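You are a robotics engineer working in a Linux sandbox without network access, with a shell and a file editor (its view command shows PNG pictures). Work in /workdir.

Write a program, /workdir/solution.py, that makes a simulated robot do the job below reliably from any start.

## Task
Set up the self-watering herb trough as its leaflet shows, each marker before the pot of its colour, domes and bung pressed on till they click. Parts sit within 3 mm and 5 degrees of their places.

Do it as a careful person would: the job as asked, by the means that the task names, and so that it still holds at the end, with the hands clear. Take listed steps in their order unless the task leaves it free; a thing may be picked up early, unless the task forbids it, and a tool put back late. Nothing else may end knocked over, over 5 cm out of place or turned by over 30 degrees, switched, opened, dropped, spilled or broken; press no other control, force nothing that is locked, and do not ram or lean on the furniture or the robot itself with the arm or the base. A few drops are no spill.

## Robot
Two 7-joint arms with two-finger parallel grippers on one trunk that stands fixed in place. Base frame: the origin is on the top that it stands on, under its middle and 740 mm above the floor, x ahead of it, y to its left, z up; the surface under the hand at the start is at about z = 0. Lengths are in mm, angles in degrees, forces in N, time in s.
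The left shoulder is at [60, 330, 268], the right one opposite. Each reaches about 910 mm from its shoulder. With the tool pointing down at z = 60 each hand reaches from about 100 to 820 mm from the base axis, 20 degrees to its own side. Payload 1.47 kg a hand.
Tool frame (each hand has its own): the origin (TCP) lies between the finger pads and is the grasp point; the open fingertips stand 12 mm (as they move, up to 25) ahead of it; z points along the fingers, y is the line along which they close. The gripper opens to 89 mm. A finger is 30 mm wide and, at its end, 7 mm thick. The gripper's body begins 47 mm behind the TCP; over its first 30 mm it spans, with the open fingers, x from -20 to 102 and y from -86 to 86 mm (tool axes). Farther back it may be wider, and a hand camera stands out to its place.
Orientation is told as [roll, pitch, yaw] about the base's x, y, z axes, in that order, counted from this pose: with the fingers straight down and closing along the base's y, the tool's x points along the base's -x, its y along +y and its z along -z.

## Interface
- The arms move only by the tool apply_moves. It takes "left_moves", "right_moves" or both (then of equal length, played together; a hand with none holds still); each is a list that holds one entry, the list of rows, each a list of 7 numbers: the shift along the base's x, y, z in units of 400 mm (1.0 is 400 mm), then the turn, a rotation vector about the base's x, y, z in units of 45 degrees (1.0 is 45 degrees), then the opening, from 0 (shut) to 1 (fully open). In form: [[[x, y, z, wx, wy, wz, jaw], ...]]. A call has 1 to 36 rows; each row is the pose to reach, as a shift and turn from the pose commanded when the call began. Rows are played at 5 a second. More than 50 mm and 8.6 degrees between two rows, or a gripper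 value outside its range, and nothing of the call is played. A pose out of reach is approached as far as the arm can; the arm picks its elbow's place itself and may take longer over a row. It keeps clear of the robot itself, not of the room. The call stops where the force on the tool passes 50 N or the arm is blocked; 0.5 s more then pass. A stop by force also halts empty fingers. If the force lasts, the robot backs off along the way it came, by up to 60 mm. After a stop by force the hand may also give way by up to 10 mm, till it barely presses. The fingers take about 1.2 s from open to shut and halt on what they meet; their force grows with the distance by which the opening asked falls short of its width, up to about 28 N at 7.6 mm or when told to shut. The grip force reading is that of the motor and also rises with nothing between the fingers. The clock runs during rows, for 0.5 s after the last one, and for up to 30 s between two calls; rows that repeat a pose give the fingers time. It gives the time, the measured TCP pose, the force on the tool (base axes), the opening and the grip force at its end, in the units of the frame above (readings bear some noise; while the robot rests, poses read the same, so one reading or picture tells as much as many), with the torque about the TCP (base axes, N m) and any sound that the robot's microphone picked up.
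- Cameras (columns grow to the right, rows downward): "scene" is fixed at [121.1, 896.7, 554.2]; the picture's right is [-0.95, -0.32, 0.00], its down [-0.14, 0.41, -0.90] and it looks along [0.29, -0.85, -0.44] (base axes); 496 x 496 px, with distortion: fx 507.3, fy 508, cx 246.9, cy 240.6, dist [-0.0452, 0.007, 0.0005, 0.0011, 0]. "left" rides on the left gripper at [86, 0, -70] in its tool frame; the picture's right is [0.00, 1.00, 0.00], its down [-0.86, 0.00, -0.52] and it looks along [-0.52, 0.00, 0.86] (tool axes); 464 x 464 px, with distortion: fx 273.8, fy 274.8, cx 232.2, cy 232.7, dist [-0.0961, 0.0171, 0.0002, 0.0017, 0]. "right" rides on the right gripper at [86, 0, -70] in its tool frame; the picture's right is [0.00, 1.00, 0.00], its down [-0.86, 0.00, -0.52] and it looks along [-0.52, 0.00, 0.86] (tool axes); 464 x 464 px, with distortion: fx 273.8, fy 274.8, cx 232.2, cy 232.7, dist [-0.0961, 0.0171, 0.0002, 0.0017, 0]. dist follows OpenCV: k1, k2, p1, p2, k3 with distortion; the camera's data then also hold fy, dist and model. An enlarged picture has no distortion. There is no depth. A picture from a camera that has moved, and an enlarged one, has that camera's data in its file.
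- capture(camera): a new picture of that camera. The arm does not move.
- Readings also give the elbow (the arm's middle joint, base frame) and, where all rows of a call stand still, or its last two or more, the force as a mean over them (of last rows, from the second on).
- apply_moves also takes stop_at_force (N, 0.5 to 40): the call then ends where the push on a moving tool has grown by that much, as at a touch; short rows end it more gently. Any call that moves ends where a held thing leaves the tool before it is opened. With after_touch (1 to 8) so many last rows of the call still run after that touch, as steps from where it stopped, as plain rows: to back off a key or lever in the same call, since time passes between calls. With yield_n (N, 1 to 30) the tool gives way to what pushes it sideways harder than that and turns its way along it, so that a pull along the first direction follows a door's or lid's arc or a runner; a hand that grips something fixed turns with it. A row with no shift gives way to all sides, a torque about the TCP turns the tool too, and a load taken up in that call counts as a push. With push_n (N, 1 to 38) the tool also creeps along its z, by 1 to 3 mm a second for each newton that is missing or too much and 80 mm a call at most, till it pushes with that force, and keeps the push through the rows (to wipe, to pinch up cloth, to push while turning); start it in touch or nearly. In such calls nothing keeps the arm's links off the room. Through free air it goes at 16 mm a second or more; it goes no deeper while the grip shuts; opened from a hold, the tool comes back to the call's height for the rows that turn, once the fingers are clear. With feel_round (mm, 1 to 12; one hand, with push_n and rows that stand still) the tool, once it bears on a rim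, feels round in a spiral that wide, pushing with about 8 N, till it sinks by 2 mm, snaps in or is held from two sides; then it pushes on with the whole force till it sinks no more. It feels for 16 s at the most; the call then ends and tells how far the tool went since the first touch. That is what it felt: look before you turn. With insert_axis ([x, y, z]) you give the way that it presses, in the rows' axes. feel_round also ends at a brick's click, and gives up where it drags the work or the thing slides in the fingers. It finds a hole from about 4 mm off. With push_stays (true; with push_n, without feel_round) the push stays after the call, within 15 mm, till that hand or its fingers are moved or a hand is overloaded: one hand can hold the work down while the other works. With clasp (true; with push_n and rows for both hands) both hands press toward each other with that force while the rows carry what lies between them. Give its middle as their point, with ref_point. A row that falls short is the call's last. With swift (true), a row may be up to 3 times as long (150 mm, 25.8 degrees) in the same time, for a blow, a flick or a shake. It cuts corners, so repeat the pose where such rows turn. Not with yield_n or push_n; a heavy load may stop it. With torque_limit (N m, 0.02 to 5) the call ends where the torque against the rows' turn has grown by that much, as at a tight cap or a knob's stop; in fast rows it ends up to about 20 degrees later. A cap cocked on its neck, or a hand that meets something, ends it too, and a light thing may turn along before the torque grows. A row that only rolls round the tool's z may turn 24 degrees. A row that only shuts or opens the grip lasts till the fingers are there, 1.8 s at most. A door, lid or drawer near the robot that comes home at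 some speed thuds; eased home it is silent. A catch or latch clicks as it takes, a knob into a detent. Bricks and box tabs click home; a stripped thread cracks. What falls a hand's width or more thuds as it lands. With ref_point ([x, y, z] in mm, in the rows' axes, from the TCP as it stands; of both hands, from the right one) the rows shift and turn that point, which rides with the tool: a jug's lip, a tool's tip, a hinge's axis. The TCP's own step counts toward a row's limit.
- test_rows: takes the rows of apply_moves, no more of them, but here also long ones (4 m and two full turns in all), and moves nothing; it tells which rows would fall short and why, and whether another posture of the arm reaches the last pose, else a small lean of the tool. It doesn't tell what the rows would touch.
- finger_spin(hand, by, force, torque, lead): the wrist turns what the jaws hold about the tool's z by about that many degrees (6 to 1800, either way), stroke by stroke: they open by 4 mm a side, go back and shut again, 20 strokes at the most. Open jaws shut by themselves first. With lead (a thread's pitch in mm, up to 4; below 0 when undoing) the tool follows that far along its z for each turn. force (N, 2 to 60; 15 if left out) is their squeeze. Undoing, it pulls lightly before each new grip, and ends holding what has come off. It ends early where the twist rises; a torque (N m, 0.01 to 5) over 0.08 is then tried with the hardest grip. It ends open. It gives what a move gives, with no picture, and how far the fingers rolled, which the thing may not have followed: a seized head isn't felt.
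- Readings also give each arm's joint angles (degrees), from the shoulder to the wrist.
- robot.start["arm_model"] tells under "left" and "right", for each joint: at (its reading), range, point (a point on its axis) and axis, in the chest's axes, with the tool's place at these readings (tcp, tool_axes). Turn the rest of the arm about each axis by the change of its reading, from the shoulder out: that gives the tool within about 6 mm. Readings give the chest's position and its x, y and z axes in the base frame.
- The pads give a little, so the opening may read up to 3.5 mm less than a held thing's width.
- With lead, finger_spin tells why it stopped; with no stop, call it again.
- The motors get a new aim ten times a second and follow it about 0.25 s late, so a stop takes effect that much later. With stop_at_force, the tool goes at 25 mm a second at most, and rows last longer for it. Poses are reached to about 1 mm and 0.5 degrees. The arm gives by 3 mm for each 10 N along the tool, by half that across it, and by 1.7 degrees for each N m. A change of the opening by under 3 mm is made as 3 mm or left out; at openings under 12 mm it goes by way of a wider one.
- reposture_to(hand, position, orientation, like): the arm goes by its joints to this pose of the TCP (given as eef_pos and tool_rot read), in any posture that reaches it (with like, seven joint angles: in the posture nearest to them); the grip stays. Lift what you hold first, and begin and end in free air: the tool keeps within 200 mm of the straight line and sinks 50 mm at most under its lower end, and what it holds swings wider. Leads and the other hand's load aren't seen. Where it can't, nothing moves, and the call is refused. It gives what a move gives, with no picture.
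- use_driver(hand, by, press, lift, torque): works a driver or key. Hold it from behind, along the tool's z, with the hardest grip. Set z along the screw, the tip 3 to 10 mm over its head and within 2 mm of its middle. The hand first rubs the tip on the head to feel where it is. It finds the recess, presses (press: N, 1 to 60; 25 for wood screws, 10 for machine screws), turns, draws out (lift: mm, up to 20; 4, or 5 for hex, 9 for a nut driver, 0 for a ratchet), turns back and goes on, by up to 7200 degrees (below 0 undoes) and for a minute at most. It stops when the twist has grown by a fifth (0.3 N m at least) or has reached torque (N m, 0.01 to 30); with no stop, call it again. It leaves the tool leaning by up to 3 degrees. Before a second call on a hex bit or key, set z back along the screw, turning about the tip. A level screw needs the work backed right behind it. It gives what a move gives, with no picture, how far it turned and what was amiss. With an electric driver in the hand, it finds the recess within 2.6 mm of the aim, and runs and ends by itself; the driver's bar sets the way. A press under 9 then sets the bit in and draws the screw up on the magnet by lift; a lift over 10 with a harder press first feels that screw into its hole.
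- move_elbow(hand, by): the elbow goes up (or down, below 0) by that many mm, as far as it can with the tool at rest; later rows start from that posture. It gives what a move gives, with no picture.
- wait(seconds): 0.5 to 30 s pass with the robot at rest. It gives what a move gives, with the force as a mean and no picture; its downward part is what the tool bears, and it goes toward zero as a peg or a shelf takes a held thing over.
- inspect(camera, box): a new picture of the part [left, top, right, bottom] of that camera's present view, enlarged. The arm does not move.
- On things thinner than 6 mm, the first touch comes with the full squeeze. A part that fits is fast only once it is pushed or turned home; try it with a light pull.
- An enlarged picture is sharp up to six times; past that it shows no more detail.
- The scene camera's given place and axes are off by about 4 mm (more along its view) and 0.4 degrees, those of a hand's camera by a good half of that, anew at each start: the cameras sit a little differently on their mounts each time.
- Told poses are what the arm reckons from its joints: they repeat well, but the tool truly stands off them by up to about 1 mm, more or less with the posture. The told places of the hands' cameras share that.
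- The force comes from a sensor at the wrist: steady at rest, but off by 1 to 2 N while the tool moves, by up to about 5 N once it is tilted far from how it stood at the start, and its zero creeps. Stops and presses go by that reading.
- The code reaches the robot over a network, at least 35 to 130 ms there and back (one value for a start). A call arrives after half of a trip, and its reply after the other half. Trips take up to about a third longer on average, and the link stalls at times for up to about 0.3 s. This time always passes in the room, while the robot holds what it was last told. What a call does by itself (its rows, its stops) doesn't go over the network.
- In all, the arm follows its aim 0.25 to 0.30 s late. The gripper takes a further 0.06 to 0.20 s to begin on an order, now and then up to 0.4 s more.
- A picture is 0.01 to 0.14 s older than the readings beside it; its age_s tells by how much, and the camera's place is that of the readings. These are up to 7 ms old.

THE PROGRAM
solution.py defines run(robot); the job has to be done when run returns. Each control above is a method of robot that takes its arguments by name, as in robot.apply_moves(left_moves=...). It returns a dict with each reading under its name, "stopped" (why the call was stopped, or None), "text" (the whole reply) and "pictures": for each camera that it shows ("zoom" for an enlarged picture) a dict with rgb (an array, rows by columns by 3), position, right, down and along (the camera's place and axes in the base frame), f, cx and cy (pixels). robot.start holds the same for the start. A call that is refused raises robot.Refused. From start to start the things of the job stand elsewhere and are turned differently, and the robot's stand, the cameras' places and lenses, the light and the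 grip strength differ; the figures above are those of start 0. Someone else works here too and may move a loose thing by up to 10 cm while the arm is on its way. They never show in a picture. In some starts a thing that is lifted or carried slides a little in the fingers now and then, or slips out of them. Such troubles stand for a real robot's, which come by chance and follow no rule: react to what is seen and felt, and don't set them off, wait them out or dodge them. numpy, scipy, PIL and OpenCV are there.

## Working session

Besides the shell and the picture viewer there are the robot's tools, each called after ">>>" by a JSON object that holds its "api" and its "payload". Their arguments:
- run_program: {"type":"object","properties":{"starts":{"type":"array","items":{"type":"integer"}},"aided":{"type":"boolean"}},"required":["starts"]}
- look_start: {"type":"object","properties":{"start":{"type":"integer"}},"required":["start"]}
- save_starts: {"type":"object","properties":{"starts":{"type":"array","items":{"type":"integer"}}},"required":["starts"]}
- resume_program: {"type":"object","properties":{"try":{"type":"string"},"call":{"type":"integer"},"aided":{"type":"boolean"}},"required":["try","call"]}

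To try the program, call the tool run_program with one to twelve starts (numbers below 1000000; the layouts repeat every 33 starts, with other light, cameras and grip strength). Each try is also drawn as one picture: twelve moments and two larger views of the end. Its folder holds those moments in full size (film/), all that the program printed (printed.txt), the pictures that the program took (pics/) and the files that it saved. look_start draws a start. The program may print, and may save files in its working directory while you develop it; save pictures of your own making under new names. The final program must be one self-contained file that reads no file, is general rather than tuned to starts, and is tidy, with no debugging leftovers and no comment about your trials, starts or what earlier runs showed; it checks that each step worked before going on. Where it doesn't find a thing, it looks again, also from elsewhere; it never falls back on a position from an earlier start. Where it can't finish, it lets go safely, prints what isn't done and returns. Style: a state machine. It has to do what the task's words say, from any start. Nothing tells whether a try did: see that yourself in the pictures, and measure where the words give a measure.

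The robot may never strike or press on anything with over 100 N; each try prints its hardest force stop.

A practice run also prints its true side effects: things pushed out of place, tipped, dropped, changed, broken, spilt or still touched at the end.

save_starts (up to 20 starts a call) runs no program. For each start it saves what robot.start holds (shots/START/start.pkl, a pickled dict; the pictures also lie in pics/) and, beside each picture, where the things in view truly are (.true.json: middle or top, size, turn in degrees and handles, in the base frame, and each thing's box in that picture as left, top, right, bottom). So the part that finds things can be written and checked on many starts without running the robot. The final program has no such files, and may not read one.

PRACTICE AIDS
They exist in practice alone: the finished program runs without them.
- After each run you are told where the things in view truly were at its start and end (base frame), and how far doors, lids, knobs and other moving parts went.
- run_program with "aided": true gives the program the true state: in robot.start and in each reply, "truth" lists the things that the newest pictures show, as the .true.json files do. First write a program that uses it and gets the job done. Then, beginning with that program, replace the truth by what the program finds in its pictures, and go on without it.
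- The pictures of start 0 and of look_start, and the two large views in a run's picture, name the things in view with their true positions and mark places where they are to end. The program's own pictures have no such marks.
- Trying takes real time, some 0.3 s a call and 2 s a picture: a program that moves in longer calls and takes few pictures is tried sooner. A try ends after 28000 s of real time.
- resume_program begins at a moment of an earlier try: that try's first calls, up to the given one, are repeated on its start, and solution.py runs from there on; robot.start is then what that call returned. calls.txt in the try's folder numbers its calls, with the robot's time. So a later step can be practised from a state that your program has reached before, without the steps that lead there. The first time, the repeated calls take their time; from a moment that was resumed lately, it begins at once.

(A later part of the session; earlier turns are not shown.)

```bash
cd /workdir; cat src/40_parts.py src/50_arm.py
```

```text
# ---------------------------------------------------------------- the kit
# Each frame lies under the middle of the part's foot. The deck's x points to the bung's end.

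HERBS = ("basil", "mint", "thyme")
STATIONS = (-102.0, -24.0, 54.0)
LEDGE, RIM, PLATE, FLOOR, IN_HOLDER = 40.0, 53.0, 8.0, 8.0, 5.0
POT_ROW, MARKER_ROW, FLOAT_HOLE, BUNG_HOLE = 14.0, -40.0, (118.0, 27.0), (116.0, -21.0)


def deck_shape():
    edges = [frame(0, 0, PLATE, 290, 104, 5, 3), ring(*BUNG_HOLE, PLATE, 12.25, 1.5),
             ring(*FLOAT_HOLE, PLATE, 6.25, 1.5)]
    for x in STATIONS:
        edges += [ring(x, POT_ROW, PLATE, 7.25), ring(x, POT_ROW, 18, 27, 3),
                  ring(x, POT_ROW, 18, 24.7, 3), frame(x, MARKER_ROW, 20, 22.1, 12.1, 2, 1.5),
                  frame(x, MARKER_ROW, 20, 12.5, 3.5, 0.6, 1.5)]
    sockets = [((x - 11, MARKER_ROW + y - 2, PLATE - 1), (x + 11, MARKER_ROW + y + 2, 20))
               for x in STATIONS for y in (-4, 4)]
    return Blocky(edges, [((-145, -52, 0), (145, 52, PLATE)), *sockets])


def trough_shape():
    edges = [frame(0, 0, RIM, 308, 122, 5, 4), frame(0, 0, RIM, 291.6, 105.6, 3, 4),
             frame(0, 0, LEDGE, 277.7, 91.7, 3, 6)]
    walls = [((-154, y - 4.1, 0), (154, y + 4.1, RIM)) for y in (-56.9, 56.9)]
    walls += [((x - 4.1, -61, 0), (x + 4.1, 61, RIM)) for x in (-149.9, 149.9)]
    return Blocky(edges, walls)


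def marker_shape():
    edges = []
    for y in (-1.5, 1.5):
        edges += [line((-22, y, 48), (22, y, 48), 1), line((-4, y, 0), (4, y, 0), 1)]
        for s in (-1, 1):
            edges += [line((s * 23, y, 27), (s * 23, y, 47), 1),
                      line((s * 7, y, 26), (s * 22, y, 26), 1),
                      line((s * 6.05, y, 2), (s * 6.05, y, 26), 1)]
    return Blocky(edges, [((-23, -1.5, 26), (23, 1.5, 48)), ((-6, -1.5, 0), (6, 1.5, 27))])


def stick_shape(radius, chamfer, length):
    return Round([(radius - chamfer, 0), (radius, chamfer), (radius, length - chamfer),
                  (radius - chamfer, length)], step=1.0)


def on_leaflet(x, z):
    return x, -96.5 + 0.51 * z, z


def leaflet_shape():
    corners = [on_leaflet(x, z) for x, z in ((-210, 265), (-210, 2), (210, 2), (210, 265))]
    return Blocky([line(a, b, 6) for a, b in zip(corners, corners[1:])])


@dataclass(eq=False)
class Kind:
    name: str
    shape: object
    size: tuple        # half length, half width, corner radius, height
    width: float       # between the pads
    hold: tuple        # where the fingertips go
    travel: float      # from the first touch to the seat
    proud: float       # how far above its seat it may stand when it is let go
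    period: float = 0  # the turn after which it looks the same; 0 if it is round
    clicks: bool = False


LEAFLET = Kind("leaflet", leaflet_shape(), (210, 97, 0, 265), 0, (), 0, 0, 360)
TROUGH = Kind("trough", trough_shape(), (154, 61, 5, RIM), 0, (), 0, 0, 180)
DECK = Kind("deck", deck_shape(), (145, 52, 5, 20), 54, (STATIONS[1], POT_ROW, 9.5), 13, 4, 360)
WICK = Kind("wick", stick_shape(7.0, 2.0, 67), (7, 7, 7, 67), 14, (0, 0, 52), 40, 5)
FLOAT = Kind("float", stick_shape(5.95, 1.5, 85), (6, 6, 6, 85), 12, (0, 0, 63), 40, 5)
BUNG = Kind("bung", Round([(10.6, 0), (12, 1.5), (12, 8), (16, 8), (16, 20), (14, 22)], step=1.0),
            (16, 16, 16, 22), 32, (0, 0, 11), 8, 4, clicks=True)
POT = Kind("pot", Round([(22.3, 0), (26, 39), (30, 39), (30, 47), (27, 47), (27, 53)], [(24.5, 53)]),
           (30, 30, 30, 76), 60, (0, 0, 31), 27, 3.5)
MARKER = Kind("marker", marker_shape(), (23, 1.5, 0, 48), 46, (0, 0, 29), 12, 3.5, 180)
DOME = Kind("dome", Round([(7.9, 48), (7.9, 61.5), (6.5, 63)], [(30.5, 0), (30.5, 4), (24, 43)],
                          [((7.9, 48), (7.9, 61.5)), ((30.2, 4), (29.9, 37))]),
            (31, 31, 31, 63), 16, (0, 0, 50), 6, 4.2, clicks=True)
IN_BLOCKS = (WICK, FLOAT, MARKER)
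HOLDER = Blocky([np.zeros((0, 6))], [((-26, -26, -5), (26, 26, 17.5))])


@dataclass(eq=False)
class Part:
    kind: Kind
    pose: np.ndarray
    herb: str = ""


@dataclass(eq=False)
class Step:
    """One part to put in; its seat is told in the deck's frame (the deck's in the trough's)."""
    kind: Kind
    seat: np.ndarray
    herb: str = ""
    part: Part = None
    tries: int = 0

    def __str__(self):
        return f"{self.herb} {self.kind.name}".strip()


def leaflet_steps():
    herbs = list(zip(STATIONS, HERBS))
    return ([Step(DECK, standing(0, 0, LEDGE))]
            + [Step(WICK, standing(x, POT_ROW, FLOOR - LEDGE)) for x in STATIONS]
            + [Step(FLOAT, standing(*FLOAT_HOLE, FLOOR - LEDGE)), Step(BUNG, standing(*BUNG_HOLE))]
            + [Step(POT, standing(x, POT_ROW, PLATE), herb) for x, herb in herbs]
            + [Step(MARKER, standing(x, MARKER_ROW, PLATE), herb) for x, herb in herbs]
            + [Step(DOME, standing(x, POT_ROW, PLATE + 47)) for x in STATIONS])


# ---------------------------------------------------------------- arms

JAW = 88.8
DOWN = np.diag([1.0, -1.0, -1.0])
MOUNT = pose((85.6, 0, -69.8), rotvec((0, -31.12, 0)) @ rotvec((0, 0, 90)))
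UPPER_ARM, FOREARM, WRIST_OUT, WRIST_BACK = 297.7, 351.2, 76.0, 247.0


def fingertip(opening):
    """How far the fingertips stand ahead of the TCP."""
    return np.sqrt(55 ** 2 - (opening / 2 - 8) ** 2) - 29.5


def finger_boxes(opening):
    """Fingers and their links, in the tool's frame."""
    h, tip = opening / 2, fingertip(opening)
    sides = [(15, h, h + 8, tip - 11, tip), (15, h, h + 13, tip - 44, tip - 11),
             (19, h, h + 30, tip - 62, tip - 40), (20, 0, h + 42, -100, tip - 62)]
    return [((-x, min(s * a, s * b), low), (x, max(s * a, s * b), high))
            for x, a, b, low, high in sides for s in (-1, 1)]


def finger_edges():
    """The edges of the open fingers that the hand's camera sees."""
    edges = []
    for s in (-1, 1):
        h = s * JAW / 2
        edges += [line((-12, h, 11.65), (11, h, 11.7), 0.7),
                  line((-14.4, h, 8), (-14.4, h, -14), 0.7),
                  line((14.1, h + s * 2.8, 12.8), (14.1, h + s * 6, 12.8), 0.3),
                  line((15.1, h + s * 7.7, 8), (15.1, h + s * 7.7, -2), 0.7),
                  line((10.1, h + s * 12.35, -3), (10.1, h + s * 12.45, -16), 0.7)]
    return Blocky(edges)


def ramp(value, easy, hard):
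    """0 on the easy side, 1 at the hard limit, and prohibitive past it."""
    t = np.maximum((value - easy) / (hard - easy), 0)
    return np.where(t > 1, 100 * t, t * t)


def between(a, b, step):
    """Poses along the straight way from a to b."""
    shift, turn = b[:3, 3] - a[:3, 3], turn_between(a, b)
    n = int(max(1, np.ceil(norm(shift) / step), np.ceil(norm(turn) / 7.5)))
    return [moved(a, shift * k / n, turn * k / n) for k in range(1, n + 1)]


class Link:
    """The robot and its latest readings."""

    def __init__(self, robot):
        self.robot, self.last, self.clicks = robot, robot.start, 0

    def call(self, control, **arguments):
        self.last = getattr(self.robot, control)(**arguments)
        self.clicks += bool(re.search(r"heard:.*(snap|click)", self.last["text"]))
        return self.last


class Arm:
    def __init__(self, link, name):
        start = link.robot.start
        self.link, self.name, self.side = link, name, 1 if name == "left" else -1
        self.shoulder, self.far_shoulder = (
            start["chest position"] + start["arm_model"][n]["point"][0] @ np.array(start["chest axes"])
            for n in (name, "right" if name == "left" else "left"))
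        self.lens = View(start["pictures"][name], MOUNT)
        self.mount, self.jaw, self.asked = MOUNT, JAW, self.tool

    def read(self, what):
        return np.array(self.link.last[f"{self.name}_{what}"], float)

    @property
    def tool(self):
        turn = Rotation.from_euler("xyz", self.read("tool_rot"), degrees=True).as_matrix()
        return pose(self.read("eef_pos"), turn @ np.diag([-1.0, 1.0, -1.0]))

    # reach

    def posture(self, T):
        """Joint angles with the elbow up, and the wrist's distance from the shoulder."""
        axis = T[:3, 2]
        flange = T[:3, 3] - WRIST_BACK * axis - self.shoulder
        forearm = unit(flange * (1, 1, 0))
        for _ in range(4):
            out = unit(forearm - (forearm @ axis) * axis)
            wrist = flange - WRIST_OUT * out
            span = norm(wrist)
            d = np.clip(span, 130, UPPER_ARM + FOREARM - 1)
            lift = np.arccos((UPPER_ARM ** 2 + d * d - FOREARM ** 2) / (2 * UPPER_ARM * d))
            fold = np.arccos((UPPER_ARM ** 2 + FOREARM ** 2 - d * d) / (2 * UPPER_ARM * FOREARM))
            q2 = 79.8 - np.degrees(lift + np.arcsin(wrist[2] / span))
            q4 = 202.9 - np.degrees(fold)
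            slope = np.radians(q2 + q4)
            forearm = np.sin(slope) * unit(wrist * (1, 1, 0)) + np.cos(slope) * UP
        swing = np.degrees(np.arctan2(out @ T[:3, 1], out @ T[:3, 0]))
        q6 = np.degrees(np.arccos(np.clip(forearm @ axis, -1, 1)))
        return np.array([-self.side * heading(wrist), q2, 0, q4, 0, q6, self.side * swing]), span

    def strain(self, T):
        """How near the pose takes the arm to the ends of its joints, or to the other arm."""
        joints, span = self.posture(T)
        apart = norm((apply(T, (0, 0, -130)) - self.far_shoulder)[:2])
        return float(2 * ramp(span, 175, 105) + 2 * ramp(span, 590, 645) + 3 * ramp(apart, 250, 160)
                     + 2 * ramp(abs(joints[6]), 120, 170) + ramp(joints[5], 25, 10))

    def polar(self, T):
        """Radius, bearing, and the camera's side counted from outward."""
        arm = T[:2, 3] - self.shoulder[:2]
        joint = self.side * self.posture(T)[0][6]
        return np.array([norm(arm), heading(arm), joint + wrap(yaw_of(T) - heading(arm) - joint)])

    def at(self, radius, bearing, swing, z, tilt=DOWN):
        spot = self.shoulder + rotvec((0, 0, bearing))[:, 0] * radius
        return pose((*spot[:2], z), rotvec((0, 0, bearing + swing)) @ tilt)

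    def lookout(self, radius, bearing, z):
        return self.at(radius, self.side * bearing, 0, z)

    def arc(self, start, end, height, pull, count):
        """Poses at that height round the shoulder, drawn in by pull half way."""
        a, b = self.polar(start), self.polar(end)
        tilts = [pose(rot=rotvec((0, 0, -yaw_of(T))) @ T[:3, :3]) for T in (start, end)]
        lean, way = turn_between(*tilts), []
        for t in np.linspace(0, 1, count):
            radius, bearing, swing = a + t * (b - a)
            radius = max(radius - pull * np.sin(np.pi * t), min(a[0], b[0], 300))
            way.append(self.at(radius, bearing, swing, height, rotvec(lean * t) @ tilts[0][:3, :3]))
        return way

    def route(self, start, end, height, pull):
        """Up, over and down, in steps that the robot takes as rows."""
        way = self.arc(start, end, height, pull, 41)
        kept = [start, way[0]]
        for T, after in zip(way[1:], way[2:]):
            if len(between(kept[-1], after, 45)) > 1:
                kept.append(T)
        kept += [way[-1], end]
        return [T for p, q in zip(kept, kept[1:]) for T in between(p, q, 45)]

    # moves

    def row(self, T):
        return [*((T[:3, 3] - self.asked[:3, 3]) / 400).tolist(),
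                *(turn_between(self.asked, T) / 45).tolist(), self.jaw / JAW]

    def reaches(self, stops, height):
        """Asks the robot whether the arm gets to these poses in turn, going over at that height."""
        way = []
        for start, end in zip([self.asked, *stops], stops):
            way += [*self.arc(start, end, height, 0, 6), end]
        reply = self.link.robot.test_rows(**{f"{self.name}_moves": [[self.row(T) for T in way]]})
        return "fall short" not in reply["text"]

    def play(self, poses, settle=2, **options):
        """Goes through the poses; returns why it didn't get to the last one, or None."""
        poses = list(poses) + [poses[-1]] * settle
        while poses:
            rows = []
            while poses and len(rows) < 36 and norm(turn_between(self.asked, poses[0])) < 165:
                T = poses.pop(0)
                rows.append(self.row(T))
            reply = self.link.call("apply_moves", **{f"{self.name}_moves": [rows]}, **options)
            miss, twist = self.tool[:3, 3] - T[:3, 3], turn_between(T, self.tool)
            self.asked = moved(T, 0.25 * miss, 0.25 * twist)
            if reply["stopped"] or norm(miss) > 2 or norm(twist) > 1.5:
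                self.asked = self.tool
            if reply["stopped"] or norm(miss) > 8 or norm(twist) > 5:
                return reply["stopped"] or "fell short"
        return None

    def move(self, T, step=40.0, **options):
        return self.play(between(self.asked, T, step), **options)

    def grip(self, opening):
        self.jaw = float(np.clip(opening, 0, JAW))
        self.play([self.asked])
        return float(self.read("opening"))

    def reposture(self, T):
        """Goes by the joints to the pose, elbow up."""
        turn = Rotation.from_matrix(T[:3, :3] @ np.diag([-1.0, 1.0, -1.0]))
        try:
            self.link.call("reposture_to", hand=self.name, position=T[:3, 3].tolist(),
                           orientation=turn.as_euler("xyz", degrees=True).tolist(),
                           like=self.posture(T)[0].tolist())
        except self.link.robot.Refused:
            return False
        self.asked = moved(T, *((self.tool[:3, 3] - T[:3, 3]) / 4, turn_between(T, self.tool) / 4))
        return True

    # pictures

    def look(self, points=None):
        """The whole view of the hand's camera, or the part of it round the points enlarged."""
        tool, robot = self.tool, self.link.robot
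        screens = [(Blocky([np.zeros((0, 6))], finger_boxes(float(self.read("opening")))), tool)]
        if points is None:
            return View(robot.capture(camera=self.name)["pictures"][self.name], tool @ self.mount, screens)
        uv = self.lens.project(apply(MOUNT @ inv(tool @ self.mount), points))
        uv, full = np.clip(uv, 0, self.lens.size), self.lens.size.min()
        if np.ptp(uv, axis=0).max() > 0.9 * full:
            return self.look()
        half = np.clip(np.ptp(uv, axis=0).max() / 2, full / 12, full / 2)
        middle = np.clip((uv.min(0) + uv.max(0)) / 2, half, self.lens.size - half)
        box = np.r_[middle - half, middle + half].round().astype(int).tolist()
        return View(robot.inspect(camera=self.name, box=box)["pictures"]["zoom"], tool @ self.mount, screens)

    def calibrate(self):
        """Finds where the camera sits from its view of the open fingers."""
        shape, tool = finger_edges(), self.tool
        views = [self.look(apply(tool, box_points((-22, y - 16, -24), (22, y + 16, 20), 50)))
                 for y in (-50, 50)]
        views = [view.seen_from(MOUNT) for view in views]
        starts = [pose(MOUNT[:3, 2] * along) for along in range(-9, 10)]
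        T, _ = search(views, shape, starts, 4, 0.5, MOUNT[:3, :2].T)
        T, share = refine(views, shape, T, (3, 3, 3, 0.15, 0.15, 0.15), (1, 0.7, 0.5, 0.3))
        if share > 0.7:
            self.mount = inv(T) @ MOUNT
        return share > 0.7
```

```bash
cd /workdir; cat src/60_plan.py src/70_find.py
```

```text
# ---------------------------------------------------------------- room and grasps
# An obstacle is an upright prism: (pose, (half length, half width, corner radius, height)).

def hand_points(opening):
    """Points all over the hand, its camera and the wrist."""
    boxes = finger_boxes(opening)
    points = [box_points(low, high, 8 if high[2] > -10 else 14) for low, high in boxes]
    points += [box_points((64, -20, -95), (102, 20, -47), 14),
               box_points((-42, -64, -150), (64, 64, -80), 26),
               box_points((-36, -36, -290), (36, 36, -170), 40)]
    return np.vstack(points)


def part_points(kind):
    a, b, _, height = kind.size
    return box_points((-a, -b, 0), (a, b, height), 30)


def fixed_prisms(part):
    """What stays on the table: the leaflet, as a flight of steps, and the blocks that parts stand in."""
    if part.kind is LEAFLET:
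        return [(part.pose @ standing(0, 8.5 * k), (210, 97 - 8.5 * k, 0, 33.2 * (k + 1)))
                for k in range(8)]
    if part.kind in IN_BLOCKS:
        return [(part.pose, (42, 20, 0, 17) if part.kind is MARKER else (30, 30, 30, 17))]
    return []


def post(xy, radius, height):
    return standing(*xy), (radius, radius, radius, height)


def prisms_of(part):
    T = part.pose
    if part.kind is TROUGH:
        return ([(T, (154, 61, 5, LEDGE + PLATE))]
                + [(T @ standing(0, y), (154, 4.1, 0, RIM)) for y in (-56.9, 56.9)]
                + [(T @ standing(x, 0), (4.1, 61, 0, RIM)) for x in (-149.9, 149.9)])
    if part.kind is POT:
        return [(T, (30, 30, 30, 53)), (T, (23, 23, 23, 76))]
    return [(T, part.kind.size)]


class Room:
    def __init__(self, prisms):
        self.middle = np.array([T[:2, 3] for T, _ in prisms])[:, None]
        self.axes = np.array([rotvec((0, 0, yaw_of(T)))[:2, :2] for T, _ in prisms])
        sizes = np.array([size for _, size in prisms], float)
        self.core, self.corner = (sizes[:, :2] - sizes[:, 2:3])[:, None], sizes[:, 2:3]
        self.top = sizes[:, 3:] + np.array([[T[2, 3]] for T, _ in prisms])

    def crowding(self, points, easy, hard):
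        """How hard the points are pressed for room."""
        beside = norm(np.maximum(np.abs((points[:, :2] - self.middle) @ self.axes) - self.core, 0))
        beside, above = beside - self.corner, points[:, 2] - self.top
        free = np.hypot(np.maximum(beside, 0), np.maximum(above, 0)).min(1)
        return float(ramp(free, easy, hard).sum())


def best_route(arm, room, end, points):
    """The lowest and most direct way to the pose that keeps the points (tool frame) clear."""
    start, routes = arm.asked, []
    low = max(start[2, 3], end[2, 3])
    for extra, rise, pull in sorted((rise + pull, rise, pull) for rise in range(0, 260, 35)
                                    for pull in (0, 80, 180)):
        way = arm.route(start, end, low + rise, pull)
        level = [T for T in way if T[2, 3] > low + rise - 1]
        cost = max(room.crowding(apply(T, points), 30, 1) + 0.3 * arm.strain(T) for T in level)
        routes.append((cost + extra / 800, way))
        if min(cost for cost, _ in routes) <= extra / 800 + 0.02:
            break
    return min(routes, key=lambda route: route[0])[1]


def tips_at(point, facing, lean, opening):
    """The tool's pose with its fingertips at the point; facing is the side that the camera is on."""
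    turn = rotvec((0, 0, facing)) @ rotvec((0, lean, 0)) @ DOWN
    return pose(point - turn[:, 2] * fingertip(opening), turn)


@dataclass(eq=False)
class Plan:
    cost: float
    arm: Arm
    part: Part
    grasp: np.ndarray  # the tool's pose in the part's frame
    width: float       # between the pads
    seat: np.ndarray   # where the part goes, and how it is turned there


def grips_on(kind):
    """Ways to hold a part: width, place of the fingertips, sides for the camera, and a cost."""
    if kind is MARKER:
        return [(kind.width, kind.hold, (90, 270), 0), (3, (0, 0, 36), (0, 180), 6)]
    return [(kind.width, kind.hold, range(0, 360, 15), 0)]


def plans_for(rooms, part, base, seat):
    """For each arm, grip and lean the best way to bring the part to a seat in the base's frame."""
    kind, plans = part.kind, []
    leans = (0, 10, 20, -12) + ((-6, 15, 25, 30, -18, -25) if kind is MARKER else ())

    def cost(arm, T, points, rise):
        radius, _, swing = arm.polar(T)
        strain = max(arm.strain(T), arm.strain(raised(T, rise))) + radius / 1500 + abs(swing) / 2000
        return strain + (rooms[arm].crowding(apply(T, points), 14, 0.3) if strain < 50 else 0)

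    for width, hold, facings, price in grips_on(kind):
        taking, leaving = hand_points(width + 16), hand_points(max(width + 8, 15))
        for arm, lean in itertools.product(rooms, leans):
            tips = np.array(hold) + UP * 12 * abs(np.sin(np.radians(lean)))
            grasps = {f: tips_at(tips, f, lean, width) for f in facings}
            take = {f: cost(arm, part.pose @ G, taking, 70) for f, G in grasps.items()}
            leave = {f: cost(arm, base @ seat @ G, leaving, kind.travel + 60) + (kind is MARKER and f == 90)
                     for f, G in grasps.items()}
            total, a, b = min((take[a] + leave[b], a, b) for a in facings for b in facings
                              if (b - a) % (kind.period or 15) == 0)
            plans.append(Plan(total + price + (lean / 20) ** 2, arm, part, grasps[a], width,
                              seat @ standing(0, 0, 0, b - a)))
    return plans


def plan_press(rooms, top, at_hand):
    """Chooses the arm and the pose in which its shut fingertips rest on the point."""
    points, options = hand_points(0), []
    for arm, lean, facing in itertools.product(rooms, (0, 10, -10), range(0, 360, 15)):
        T = tips_at(top, facing, lean, 0)
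        cost = (max(arm.strain(T), arm.strain(raised(T, 50))) + abs(lean) / 4 + (arm is not at_hand)
                + rooms[arm].crowding(apply(T, points), 14, 0.3) + abs(arm.polar(T)[2]) / 500)
        options.append((cost, arm, T))
    return min(options, key=lambda option: option[0])[1:]


# ---------------------------------------------------------------- finding things on the table

TABLE = ((-60, -820), (760, 820))
TONE_AXES = np.array([[1 / 3, 1 / 3, 1 / 3], [1, -1, 0], [0.5, 0.5, -1]], np.float32)

# Log colours against the table's wood (lightness, red over green, yellow over blue), and spreads.
TONES = {
    "wood": ((0.0, 0.0, 0.0), (0.7, 0.07, 0.11)),
    "trough": ((-0.05, -0.26, -0.48), (0.6, 0.11, 0.13)),
    "deck": ((0.1, -0.17, -0.37), (0.5, 0.07, 0.09)),
    "leaflet": ((0.25, -0.12, -0.23), (0.5, 0.07, 0.10)),
    "wick": ((0.55, -0.15, -0.30), (0.35, 0.12, 0.18)),
    "float": ((-0.35, 0.8, 0.3), (0.6, 0.45, 0.35)),
    "bung": ((-0.8, -0.16, -0.35), (0.35, 0.11, 0.15)),
    "dome": ((-0.15, -0.56, -0.19), (0.45, 0.25, 0.16)),
    "basil": ((-0.3, 0.42, 0.42), (0.6, 0.27, 0.30)),
    "mint": ((-0.3, -0.75, -0.55), (0.6, 0.45, 0.28)),
    "thyme": ((-0.15, 0.03, 0.75), (0.6, 0.14, 0.50)),
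}


def circle(radius, z):
    return ring(0, 0, z, radius, 4)[:, :3]


def border(length, width, z):
    return frame(0, 0, z, length, width, 0, 8)[:, :3]


def stripe(xs, z):
    return [on_leaflet(x, z) for x in xs]


# Points of each kind that show its colour, and points round it that don't.
PATTERNS = {
    "trough": (border(298, 112, RIM), border(330, 144, RIM)),
    "deck": (border(274, 88, PLATE), border(310, 124, PLATE)),
    "leaflet": (sum((stripe(range(-195, 196, 15), z) for z in (20, 70, 120)), []),
                stripe(range(-195, 196, 30), -20)
                + sum((stripe((-255, -240, -225, 225, 240, 255), z) for z in (20, 70, 120)), [])),
    "wick": (circle(2.5, 70), circle(17, 70)),
    "float": (np.vstack([circle(2, 87), circle(2, 70), circle(2, 47)]), circle(17, 87)),
    "bung": (circle(9, 20), circle(24, 20)),
    "dome": (circle(3, 58), circle(17, 58)),
    "pot": (circle(27.5, 47), np.vstack([circle(12, 47), circle(44, 47)])),
    "marker": (line((-21, 0, 47), (21, 0, 47))[:, :3], border(72, 44, 47)),
}


class Chart:
    """The colours that several views show on level planes over the table."""

    def __init__(self, views, feet):
        self.views, self.planes = views, {}
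        self.tones = [self.tones_of(view) for view in views]
        self.clear = [self.clear_of(view) for view in views]
        self.table = self.table_top(feet)

    @staticmethod
    def tones_of(view):
        tones = np.log(view.rgb.astype(np.float32) + 5) @ TONE_AXES.T
        spots = box_points((60, -620, 0), (600, 620, 0), 12)
        seen = sample(tones, view.project(spots[view.shows(spots)])[None])[0]
        warmth = seen[:, 1] + seen[:, 2]
        wood = np.abs(warmth - np.percentile(warmth, 75)) < 0.07
        return tones - np.median(seen[wood], 0)

    @staticmethod
    def clear_of(view):
        """Where the hand doesn't hide the table."""
        pixels = np.dstack(np.meshgrid(*(np.arange(1.5, n, 4) for n in view.size)))
        clear = view.shows(view.on_level(pixels, 0), 1).reshape(pixels.shape[:2])
        clear = cv2.erode(clear.astype(np.float32), np.ones((3, 3)), borderValue=0)
        return cv2.resize(clear, tuple(view.size.tolist()))

    def table_top(self, feet):
        """A mask of the table: all within the largest stretch of wood but the robot's feet."""
        wood = cv2.erode((self.evidence("wood", 0, 6) > 0.4).astype(np.uint8), np.ones((2, 2)))
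        outlines, _ = cv2.findContours(wood, cv2.RETR_EXTERNAL, cv2.CHAIN_APPROX_SIMPLE)
        top = np.zeros(wood.shape, np.float32)
        cv2.fillConvexPoly(top, cv2.convexHull(max(outlines, key=cv2.contourArea)), 1)
        for foot in feet:
            cv2.circle(top, ((foot - TABLE[0]) / 6).round().astype(int)[::-1].tolist(), 15, 0, -1)
        return top

    def plane(self, z, cell):
        """For each view the tones of the plane's cells, and how much they count."""
        if (z, cell) not in self.planes:
            x, y = np.meshgrid(*(np.arange(a, b, cell) for a, b in zip(*TABLE)), indexing="ij")
            points, layers = np.dstack([x, y, np.full(x.shape, z)]), []
            for view, tones, clear in zip(self.views, self.tones, self.clear):
                uv = view.project(points)
                steep = unit(view.eye - points)[..., 2]
                inside = ((uv > 0) & (uv < view.size - 1)).all(-1)
                weight = sample(clear, uv) * inside * np.maximum(steep - 0.55, 0)
                layers.append((sample(tones, uv).astype(np.float16), weight.astype(np.float16)))
            self.planes[z, cell] = layers
        return self.planes[z, cell]

    def evidence(self, tone, z, cell):
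        middle, spread = np.array(TONES[tone], np.float32)
        total, count = np.float32(0), np.float32(0.06)
        for tones, weight in self.plane(z, cell):
            off = (((tones - middle) / spread) ** 2).sum(-1)
            total, count = total + weight / (1 + off ** 3), count + weight.astype(np.float32)
        return total / count

    def candidates(self, kind, tone):
        """The poses in which the kind's pattern matches best, with their scores."""
        inside, outside = (np.array(points, float) for points in PATTERNS[kind.name])
        points = np.vstack([inside, outside])
        weights = np.r_[np.full(len(inside), 1 / len(inside)), np.full(len(outside), -1 / len(outside))]
        cell, turn = (6, 3) if kind.size[0] > 100 else (3, 12)
        half = int(norm(points[:, :2]).max() / cell) + 1
        levels = {z: self.evidence(tone, z, cell) for z in set(points[:, 2])}
        table = cv2.resize(self.table, levels[points[0, 2]].shape[::-1])
        yaws, scores = np.arange(0, kind.period or 1, turn), []
        for yaw in yaws:
            i, j = (apply(standing(0, 0, 0, yaw), points)[:, :2].T / cell).round().astype(int) + half
            score = 0
            for z, evidence in levels.items():
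                kernel = np.zeros((2 * half + 1,) * 2, np.float32)
                np.add.at(kernel, (i, j), weights * (points[:, 2] == z))
                score = score + cv2.filter2D(evidence * table, -1, kernel, borderType=cv2.BORDER_CONSTANT)
            scores.append(score)
        best, which = np.max(scores, 0), np.argmax(scores, 0)
        peaks = np.argwhere((best >= cv2.dilate(best, np.ones((11, 11)))) & (best > 0.1))
        peaks = sorted(map(tuple, peaks), key=lambda peak: -best[peak])
        foot = IN_HOLDER if kind in IN_BLOCKS else 0
        return [(standing(*(TABLE[0] + cell * np.array(p)), foot, yaws[which[p]]), best[p]) for p in peaks]

    def confirm(self, kind, T):
        """Fits the kind's outline near the pose; returns the pose and how well the edges agree."""
        body = apply(T, part_points(kind))
        worth = [v.shows(body).mean() * (unit(v.eye - T[:3, 3])[2] - 0.5) for v in self.views]
        views = [self.views[k] for k in np.argsort(worth)[::-1][:4] if worth[k] > 0.4 * max(worth)]
        if not views:
            return T, 0.0
        turns = (0, 180) if kind is DECK else (0,)
        turns = [t + d for t in turns for d in ((-2, 0, 2) if kind.period else (0,))]
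        big = kind.size[0] > 100
        T, _ = search(views, kind.shape, [moved(T, turn=(0, 0, t)) for t in turns],
                      15 if big else 4, 3 if big else 2)
        T, _ = refine(views, kind.shape, T, (4, 4, 0, 0, 0, 4 if kind.period else 0), (4, 3, 2))
        return T, match(views, kind.shape, T, 2)

    def find(self, kind, herb, count, taken, ghosts=()):
        """Up to count things of the kind, clear of those already found and of earlier mistakes."""
        ranked = []
        free = ((T, colour) for T, colour in self.candidates(kind, herb or kind.name)
                if not any(overlap(Part(kind, T), other) for other in taken)
                and (kind is not LEAFLET or T[:2, 1] @ unit(T[:2, 3]) > 0.5))
        for T, colour in itertools.islice(free, count + 5):
            T, edges = self.confirm(kind, T)
            note("candidate", kind, herb, T, colour, edges)
            if edges > 0.15 and colour * edges > 0.07 and all(gap(T, G) > 5 for G in ghosts):
                ranked.append((colour * edges, Part(kind, T, herb)))
        found = []
        for _, part in sorted(ranked, key=lambda entry: -entry[0]):
            if not any(overlap(part, other) for other in found):
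                found.append(part)
        return found[:count]


def overlap(a, b):
    """Whether the middle of one thing lies on the other."""
    return any((np.abs(apply(inv(p.pose), q.pose[:3, 3])[:2]) < np.array(p.kind.size[:2]) + 8).all()
               for p, q in ((a, b), (b, a)))
```

```bash
cd /workdir; cat src/80_job.py dev/hooks.py dev/build.sh
```

```text
# ---------------------------------------------------------------- the job

PARK = (400, 45, 400)   # radius, bearing (outward) and height round the arm's own shoulder
LOOKOUTS = ([PARK, (460, 10, 400), (460, -35, 400), (290, -45, 400), (290, 25, 400)],
            [(300, 75, 360), (520, 35, 380), (400, -10, 360), (400, -55, 360), (260, -10, 340)])
SEARCH_ORDER = (TROUGH, DECK, LEAFLET, POT, DOME, FLOAT, BUNG, MARKER, WICK)
TRIES, AIMS, SURVEYS = 5, 5, 16


def around(kind, T, margin):
    a, b, _, height = kind.size
    return apply(T, box_points((-a - margin, -b - margin, 0), (a + margin, b + margin, height), 400))


class Job:
    """A state machine: each state is a method that returns the next one."""

    def __init__(self, robot):
        self.link = Link(robot)
        self.arms = [Arm(self.link, "left"), Arm(self.link, "right")]
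        self.steps, self.loose, self.fixtures, self.ghosts = leaflet_steps(), [], [], []
        self.trough = self.step = self.plan = self.part = self.arm = None
        self.held = self.gripped = None     # the part's pose in the tool's frame: seen, and as taken
        self.surveys = self.aims = self.clicks = 0

    # what is known

    @property
    def deck(self):
        return self.steps[0].part

    def seated(self):
        return [step.part for step in self.steps if step.part]

    def base(self):
        return (self.deck or self.trough).pose

    def target(self):
        return self.base() @ self.plan.seat

    def place_deck(self, T):
        """The trough and all that is in it go with the deck."""
        self.trough.pose = T @ inv(self.steps[0].seat)
        for step in self.steps:
            if step.part:
                step.part.pose = T if step.kind is DECK else T @ step.seat

    def feet(self):
        return np.array([arm.shoulder[:2] for arm in self.arms] + [(0, 0)])

    def room(self, arm, but=None):
        prisms = [post(arm.shoulder[:2], 62, 330), post(arm.far_shoulder[:2], 85, 700),
                  post((0, 0), 47, 70), post((0, 0), 30, 700), *self.fixtures]
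        parts = [p for p in (self.trough, *self.loose, *self.seated()[1:]) if p not in (None, but)]
        return Room(prisms + [prism for p in parts for prism in prisms_of(p)])

    def rooms(self, but):
        return {arm: self.room(arm, but) for arm in self.arms}

    def holding(self):
        return abs(self.arm.read("opening") - self.plan.width + 1) < 4

    # planning

    def plans(self, step):
        return sorted((plan for p in self.loose if (p.kind, p.herb) == (step.kind, step.herb)
                       for plan in plans_for(self.rooms(p), p, self.base(), step.seat)),
                      key=lambda plan: plan.cost)

    def relays(self, part, sockets):
        """Plans that stand a marker in a free socket, to be taken anew from there."""
        rooms, plans = self.rooms(part), []
        for socket in sockets:
            waiting = Part(part.kind, self.base() @ socket)
            onward = min(plan.cost for plan in plans_for(rooms, waiting, self.base(), self.step.seat))
            plans += [replace(plan, cost=plan.cost + onward + 5)
                      for plan in plans_for(rooms, part, self.base(), socket)]
        return plans

    def feasible(self, plan):
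        self.make_way(plan.arm)
        take, leave = plan.part.pose @ plan.grasp, self.base() @ plan.seat @ plan.grasp
        return plan.cost < 2 or plan.arm.reaches([take, leave], leave[2, 3] + plan.part.kind.travel + 60)

    # getting about

    def travel(self, arm, T):
        points = hand_points(arm.jaw)
        if arm is self.arm and self.held is not None:
            points = np.vstack([points, apply(self.held, part_points(self.part.kind))])
        return arm.play(best_route(arm, self.room(arm), T, points))

    def park(self, arm):
        T = arm.lookout(*PARK)
        if norm(arm.tool[:3, 3] - T[:3, 3]) > 20:
            self.travel(arm, T)
            if arm is not self.arm or self.held is None:
                arm.reposture(T)

    def make_way(self, arm):
        for other in self.arms:
            if other is not arm:
                self.park(other)

    def bring(self, arm, T):
        self.make_way(arm)
        return self.travel(arm, T)

    # seeing

    def screens(self, arm, part=None):
        """What may hide the part from that arm's camera."""
        screens = []
        if part:
            others = [p for p in [self.trough, *self.loose, *self.seated()] if p is not part]
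            screens = [(p.kind.shape, p.pose) for p in others
                       if p.kind is not DOME and gap(p.pose, part.pose) < 220]
        if part in self.loose and part.kind in IN_BLOCKS:
            screens.append((HOLDER, part.pose))
        if arm is self.arm and self.held is not None and part is not self.part:
            screens.append((self.part.kind.shape, arm.tool @ self.held))
        return screens

    def fit(self, view, part, reach, pivot=(0, 0, 0)):
        """Measures a part that stands about where it is thought to; None if it isn't there."""
        kind, views = part.kind, [view.behind(self.screens(self.arm, part))]
        turns = np.array([0, -1, 1, -2, 2]) * reach / 5 if kind.period else (0,)
        starts = [moved(part.pose, turn=(0, 0, t), pivot=pivot) for t in turns]
        T, _ = search(views, kind.shape, starts, reach, max(1.0, reach / 12))
        tilt = 1.0 if kind in IN_BLOCKS else 0.2
        T, share = refine(views, kind.shape, T, (3, 3, 0.8, tilt, tilt, 3 if kind.period else 0),
                          pivot=pivot)
        score = match(views, kind.shape, T)
        note("sight", kind, views, T, part.pose, score, share)
        return T if share > 0.45 and score > 0.35 else None

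    def sight(self, part):
        """Looks at a part, more widely if it isn't where it was."""
        for reach in (6, 20):
            T = self.fit(self.arm.look(around(part.kind, part.pose, reach + 2)), part, reach)
            if T is not None:
                part.pose = T
                return True
        return False

    def sight_seat(self, view, reach):
        """Measures where the seat of the present step is."""
        if self.deck is None:
            T = self.fit(view, self.trough, reach)
            self.trough.pose = self.trough.pose if T is None else T
        else:
            T = self.fit(view, self.deck, reach, (*self.plan.seat[:2, 3], PLATE))
            if T is not None:
                self.place_deck(T)
        return T is not None

    def sight_held(self, view):
        """Measures how the part sits in the fingers, where it may have slid."""
        kind, tool = self.part.kind, self.arm.tool
        views, shape = [view.behind(self.screens(self.arm, self.part))], kind.shape
        prior, axes = tool @ self.gripped, tool[:3, :3]
        pads = apply(inv(self.gripped), (0, 0, fingertip(self.plan.width) - 8))
        twist, across = 1.0 if kind.period else 0, np.cross(axes[:, 1], UP)
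        T, _ = search(views, shape, [prior], 2.25, 0.75, [across])
        T, share = refine(views, shape, T, (1.5, 0.4, 0.7, 0.5, 1.2, twist), prior=prior, axes=axes,
                          pivot=pads)
        score = match(views, shape, T)
        starts = [moved(prior, -6 * UP, axes[:, 1] * t, pads) for t in range(-12, 13, 3)]
        slid, _ = search(views, shape, starts, (5, 10), 1.25, [across, UP])
        slid, slid_share = refine(views, shape, slid, (2.5, 0.4, 4, 0.5, 4, twist), axes=axes, pivot=pads)
        slid_score = match(views, shape, slid)
        note("slid", kind, views, slid, prior, slid_score, slid_share)
        if slid_score > score + 0.07:
            T, share, score = slid, slid_share, slid_score
        note("held", kind, views, T, prior, score, share)
        if share < 0.4 or score < 0.3:
            return False
        self.held = inv(tool) @ T
        if T is slid:
            self.gripped = self.held
        return True

    def look_at_held(self):
        return self.arm.look(around(self.part.kind, self.arm.tool @ self.held, 12))

    def look_at_seat(self, *more):
        if self.deck is None:
            return self.arm.look()
        spot = self.deck.pose @ standing(*self.plan.seat[:2, 3], PLATE)
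        return self.arm.look(np.vstack([apply(spot, box_points((-42, -42, 0), (42, 42, 0), 90)), *more]))

    def offset(self):
        """From the seat to the held part's foot."""
        return (self.arm.tool @ self.held - self.target())[:3, 3]

    def take_stock(self, views):
        """Finds the trough, the leaflet and all loose parts; tells whether all were there."""
        chart, found, complete = Chart(views, self.feet()), [], True
        wanted = [(TROUGH, ""), (LEAFLET, "")] + [
            (step.kind, step.herb) for step in self.steps
            if not step.part and not (step is self.step and self.held is not None)]
        inside = [p for p in self.loose if p not in self.ghosts
                  and self.trough and overlap(p, self.trough)]
        for p in inside:
            wanted.remove((p.kind, p.herb))
        for kind, herb in sorted(dict.fromkeys(wanted), key=lambda w: SEARCH_ORDER.index(w[0])):
            ghosts = [p.pose for p in self.ghosts if p.kind is kind]
            parts = chart.find(kind, herb, wanted.count((kind, herb)), found, ghosts)
            found += parts
            complete &= len(parts) == wanted.count((kind, herb))
        self.loose = inside + [p for p in found if p.kind not in (TROUGH, LEAFLET)]
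        self.fixtures += [prism for p in found for prism in fixed_prisms(p)]
        for p in found:
            if p.kind is TROUGH:
                front = yaw_of(self.trough.pose) if self.trough else -90
                p.pose = standing(*p.pose[:3, 3], front + wrap(yaw_of(p.pose) - front, 180))
                self.trough = p
                self.place_deck(p.pose @ self.steps[0].seat)
        note("stock", found, complete)
        return complete

    # states

    def begin(self):
        for arm in sorted(self.arms, key=lambda arm: -arm.side * arm.tool[1, 3]):
            if not arm.reposture(arm.lookout(*PARK)):
                self.park(arm)
            arm.grip(JAW)
            if not arm.calibrate():
                self.travel(arm, arm.lookout(300, 60, 300))
                arm.calibrate()
                self.park(arm)
        return self.survey

    def survey(self):
        self.surveys += 1
        views = []
        for lookouts in LOOKOUTS:
            for arm in sorted(self.arms, key=lambda arm: arm is not self.arm):
                if arm is not self.arm or self.held is None:
                    arm.grip(0)
                for lookout in lookouts:
                    self.bring(arm, arm.lookout(*lookout))
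                    views.append(arm.look().behind(self.screens(arm)))
                    note("survey", arm, views[-1])
            if self.take_stock(views):
                break
        if self.trough is None or self.surveys > SURVEYS:
            return self.finish
        return self.choose if self.held is None else self.carry

    def choose(self):
        todo = [step for step in self.steps if not step.part]
        if not todo or max(step.tries for step in todo) >= TRIES:
            return self.finish
        markers = [step for step in todo if step.kind is MARKER is todo[0].kind]
        options = [(self.plans(step), step) for step in markers or todo[:1]]
        plans, self.step = max(options, key=lambda option: option[0][0].cost if option[0] else np.inf)
        self.step.tries += 1
        if not plans:
            return self.survey
        plans += self.relays(plans[0].part, [step.seat for step in markers if step is not self.step])
        for plan in sorted(plans, key=lambda plan: plan.cost)[:10]:
            if plan.cost < 100 and self.feasible(plan):
                self.plan, self.arm, self.part = plan, plan.arm, plan.part
                return self.locate
        return self.finish

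    def locate(self):
        arm, part = self.arm, self.part
        arm.jaw = JAW if part.kind is DECK else self.plan.width + 16
        self.bring(arm, raised(part.pose @ self.plan.grasp, 170 if part.kind is DECK else 65))
        if self.sight(part):
            return self.take
        self.ghosts.append(part)
        return self.survey

    def take(self):
        arm, part, kind = self.arm, self.part, self.part.kind
        arm.jaw = self.plan.width + 16
        part.pose = standing(*apply(part.pose, kind.hold), yaw_of(part.pose)) @ inv(pose(kind.hold))
        T = part.pose @ self.plan.grasp
        if arm.move(raised(T, kind.size[3] - kind.hold[2] + 6)) or arm.move(T, stop_at_force=8):
            return self.back_off
        arm.grip(self.plan.width - 9)
        if not self.holding():
            return self.back_off
        self.held = inv(arm.tool) @ part.pose
        self.held[1, 3] -= apply(self.held, kind.hold)[1]
        self.gripped, self.aims, self.clicks = self.held, 0, self.link.clicks
        self.loose.remove(part)
        if arm.move(raised(T, 25), 8, settle=0) or arm.move(raised(T, 70)):
            return self.check_grip
        return self.carry if self.sight_held(self.look_at_held()) else self.check_grip

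    def check_grip(self):
        """Something went amiss with a part in the hand."""
        self.arm.play([self.arm.asked])
        self.aims += 1
        if not self.holding():
            return self.back_off
        return self.carry if self.aims < AIMS else self.finish

    def back_off(self):
        self.held = None
        self.arm.grip(self.plan.width + 16)
        self.arm.move(raised(self.arm.asked, 70))
        return self.survey

    def carry(self):
        kind, target = self.part.kind, self.target()
        tallest = max([RIM] + [p.pose[2, 3] + p.kind.size[3] for p in self.seated()])
        rise = max(kind.travel + 55, tallest + 10 - target[2, 3])
        self.bring(self.arm, raised(target @ inv(self.held), rise))
        return self.aim if self.holding() else self.back_off

    def aim(self):
        view = self.look_at_seat()
        if not (self.sight_seat(view, 6) or self.sight_seat(view, 20)):
            return self.survey
        if not self.sight_held(self.look_at_held()):
            return self.check_grip
        if self.arm.move(raised(self.target() @ inv(self.held), self.part.kind.travel + 8)):
            return self.check_grip
        return self.insert

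    def insert(self):
        arm, kind = self.arm, self.part.kind
        view = self.look_at_seat(around(kind, arm.tool @ self.held, 4))
        if not self.sight_held(view):
            return self.check_grip
        if kind in IN_BLOCKS and not self.sight_seat(view, 2):
            return self.check_grip
        T = self.target() @ inv(self.held)
        above = raised(T, kind.travel + 6)
        arm.play(between(arm.asked, above, 5) + between(above, raised(T, -4), 2.5), stop_at_force=11)
        note("in", self.offset())
        if self.holding() and self.offset()[2] > kind.proud:
            arm.play([arm.asked], push_n=10, feel_round=3, insert_axis=[0, 0, -1])
            if self.offset()[2] > 2 and self.offset()[2] < kind.travel - 3:
                arm.move(raised(arm.asked, -self.offset()[2] - 3), 2.5, stop_at_force=11)
            note("in", self.offset())
        if not self.holding():
            return self.back_off
        if self.offset()[2] > kind.proud or norm(self.offset()[:2]) > 4:
            arm.move(raised(arm.asked, kind.travel + 10 - self.offset()[2]), 8)
            return self.check_grip
        return self.release

    def release(self):
        arm, part = self.arm, self.part
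        part.pose, self.held = self.target(), None
        arm.grip(max(self.plan.width + 8, 15))
        arm.move(raised(arm.asked, 65), 20)
        return self.verify

    def verify(self):
        part, seat = self.part, self.target()
        if not self.sight(part):
            return self.survey
        off = apply(part.pose, part.kind.hold) - apply(seat, part.kind.hold)
        note("off", off)
        if norm(off[:2]) > 4 or off[2] > part.kind.proud:
            self.loose.append(part)
            return self.choose
        if part.kind.clicks and self.link.clicks == self.clicks:
            return self.press
        return self.done

    def press(self):
        part = self.part
        self.arm, T = plan_press(self.rooms(part), apply(part.pose, (0, 0, part.kind.size[3])), self.arm)
        arm = self.arm
        self.loose.append(part)
        arm.grip(0)
        self.bring(arm, raised(T, 15))
        self.loose.remove(part)
        arm.move(raised(T, -5), 3, stop_at_force=4)
        for force in (15, 24, 32, 38, 38):
            if self.link.clicks == self.clicks:
                arm.play([arm.asked] * 6, push_n=force)
                note("pressed", inv(T) @ arm.tool)
        arm.move(raised(arm.asked, 75), 25)
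        self.step.tries += 1
        if self.link.clicks > self.clicks:
            return self.done
        return self.verify if self.step.tries < TRIES else self.finish

    def done(self):
        if gap(self.plan.seat, self.step.seat) > 1:
            self.loose.append(self.part)
            return self.choose
        self.step.part = self.part
        if self.part.kind is DECK:
            self.place_deck(self.part.pose)
        return self.choose

    def finish(self):
        if self.held is not None:
            T = self.part.pose @ inv(self.held)
            self.bring(self.arm, raised(T, 40))
            self.arm.move(raised(T, -3), 4, stop_at_force=8)
            self.arm.grip(self.plan.width + 16)
            self.arm.move(raised(self.arm.asked, 70))
            self.held = None
        for arm in sorted(self.arms, key=lambda arm: arm is not self.arm):
            self.park(arm)
        left = [str(step) for step in self.steps if not step.part]
        print("Not done: " + ", ".join(left) if left else "The herb trough is set up.")
        return None


def run(robot):
    state = Job(robot).begin
    while state:
        state = state()


# ======== dev hooks
import pickle, time, traceback
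np.set_printoptions(precision=1,suppress=True,linewidth=220)
LOG=[]; MOVES=[]; OV=[]; TRUTH=[None]; JOB=[None]; TXT=[]; SUM=[]
def say(*a): TXT.append(' '.join(map(str,a)))
def _draw(v,items):
    im=np.ascontiguousarray(v.rgb[:,:,::-1]).copy()
    for sh,T,c in items:
        for u in v.trace(sh,T)[1]: cv2.circle(im,tuple(int(x) for x in u*8),5,c,-1,cv2.LINE_AA,3)
    return im
def _d(a,b): return f"{a[:3,3]-b[:3,3]} {turn_between(b,a)}"
KINDS_=[TROUGH,DECK,WICK,FLOAT,BUNG,POT,MARKER,DOME,LEAFLET]
NAMES={'stoneware trough':TROUGH,'trough deck':DECK,'wick stick':WICK,'level float':FLOAT,'filler bung':BUNG,'seedling dome':DOME,'herb trough leaflet':LEAFLET}
def _kind(n): return NAMES.get(n) or (POT if n.endswith('seedling pot') else MARKER if n.endswith('marker') else None)
def _true(kind,T):
    c=apply(T,(0,0,kind.size[3]/2)); tt=[t for t in TRUTH[0] or [] if _kind(t['name']) is kind]
    if not tt: return None,''
    t=min(tt,key=lambda t:norm(c-t['centre'])); return t,f" TRUE err {c-t['centre']} tilt {tilt_of(T):.1f}/{t['tilt']}"
PICS={}
def note(tag,*a):
    if tag in('sight','held','slid'):
        kind,views,T,guess,score,share=a; v=views[0]; t,e=_true(kind,T); j=JOB[0]
        if tag!='slid':
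            im=_draw(v,[(kind.shape,T,(255,0,255))]); cv2.putText(im,f"{len(OV)} {tag} {kind.name} {score:.2f} {share:.2f}",(3,14),0,.5,(0,255,255),1)
            cv2.imwrite(f'ov_{len(OV):03d}.jpg',im); OV.append(0)
            LOG.append(dict(tag=tag,kind=kind.name,n=len(OV)-1,T=T,guess=guess,truth=t,tool=j.arm.tool,width=j.plan.width,views=[(v.picture,v.camera,[(next((k.name for k in KINDS_ if k.shape is s),None) or s.boxes,t) for s,t in v.screens])]))
        say(f"   {tag} {kind.name} #{len(OV)-1} at {T[:3,3]} d {_d(T,guess)} sc {score:.2f} sh {share:.2f}{e}")
        if tag=='held' and norm(apply(T,kind.hold)-apply(guess,kind.hold))>2.5: SUM.append(f"slide{norm(apply(T,kind.hold)-apply(guess,kind.hold)):.0f}/{norm(turn_between(T,guess)):.0f}")
    elif tag=='survey': LOG.append(dict(tag=tag,hand=a[0].name,pic=a[1].picture,camera=a[1].camera,tool=a[0].tool,truth=TRUTH[0]))
    elif tag=='candidate': pass
    elif tag=='stock': say('   stock',a[1],*[f"{p.herb}{p.kind.name}({p.pose[0,3]:.0f},{p.pose[1,3]:.0f},{yaw_of(p.pose):.0f})" for p in a[0]]); a[1] or SUM.append('incomplete')
    else: say('  ',tag,*[_d(x,np.eye(4)) if getattr(x,'shape',0)==(4,4) else x for x in a])
_play=Arm.play
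def play(self,poses,settle=2,**o):
    poses=list(poses); s=self.tool; r=_play(self,poses,settle,**o); l=self.link.last
    MOVES.append((self.name,s,poses[-1],self.tool,o,r,self.read('ft_force'),self.read('moment'),self.read('joint angles')))
    extra=[x for x in l['text'].split('\n') if not x.startswith(('left_','right_','chest','clock','head pan','truth')) and 'joints allow' not in x and x.strip()]
    if 'feel_round' in o: SUM.append('feel')
    if r and not o: SUM.append('['+r[:60]+']')
    if VERBOSE or r or extra or o: say(f"     {self.name[0]} {l['clock']} n{len(poses)} {o or ''} err {_d(self.tool,poses[-1])} F {self.read('ft_force')} op {self.read('opening')} {self.read('gripper_force')}",*[x[:230] for x in extra])
    return r
Arm.play=play
class Spy:
    def __init__(self,r): self.r=r
    def __getattr__(self,k):
        f=getattr(self.r,k)
        if k not in('capture','inspect','test_rows'): return f
        def g(**a):
            x=f(**a)
            if k=='test_rows': say('   test',x['text'][:300])
            else: TRUTH[0]=x.get('truth')
            return x
        return g
NORMAL={'begin':'survey','survey':'choose','choose':'locate','locate':'take','take':'carry','carry':'aim','aim':'insert','insert':'release','release':'verify','verify':'done press','press':'done','done':'choose','finish':'None'}
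def run(robot):
    job=JOB[0]=Job(Spy(robot)); state=job.begin; t0=time.time()
    try:
        while state:
            name=state.__name__; state=state(); nxt=state.__name__ if state else 'None'
            if nxt=='locate':
                G=job.plan.grasp; say(f"== {job.step} t={job.link.last['clock']} {job.arm.name} cost {job.plan.cost:.2f} w {job.plan.width} lean {np.degrees(np.arcsin(-G[2,0])):.0f} polar {job.arm.polar(job.part.pose@G).round()} {job.arm.polar(job.target()@G).round()} q {job.arm.read('joint angles').round()}")
                SUM.append('|'+(job.step.herb[:1]+job.step.kind.name[:2])+(f"(c{job.plan.cost:.0f})" if job.plan.cost>4 else ''))
            elif nxt not in NORMAL.get(name,''): say(f'  >>> {name} -> {nxt} t={job.link.last["clock"]}'); SUM.append(f'{name}>{nxt}')
    except Exception: say(traceback.format_exc()); print(traceback.format_exc()[-900:])
    pickle.dump(LOG,open('log.pkl','wb')); pickle.dump(MOVES,open('moves.pkl','wb')); open('log.txt','w').write('\n'.join(TXT)+'\n')
    print(' '.join(SUM),'real',round(time.time()-t0))
#!/bin/bash
# usage: build.sh AIDED VERBOSE [extra.py]
cd /workdir; cat src/[0-9]*.py > solution.py
echo -e "\nAIDED=$1; VERBOSE=$2; TAILPAD=0" >> solution.py; cat dev/hooks.py $3 >> solution.py; python -m py_compile solution.py
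```

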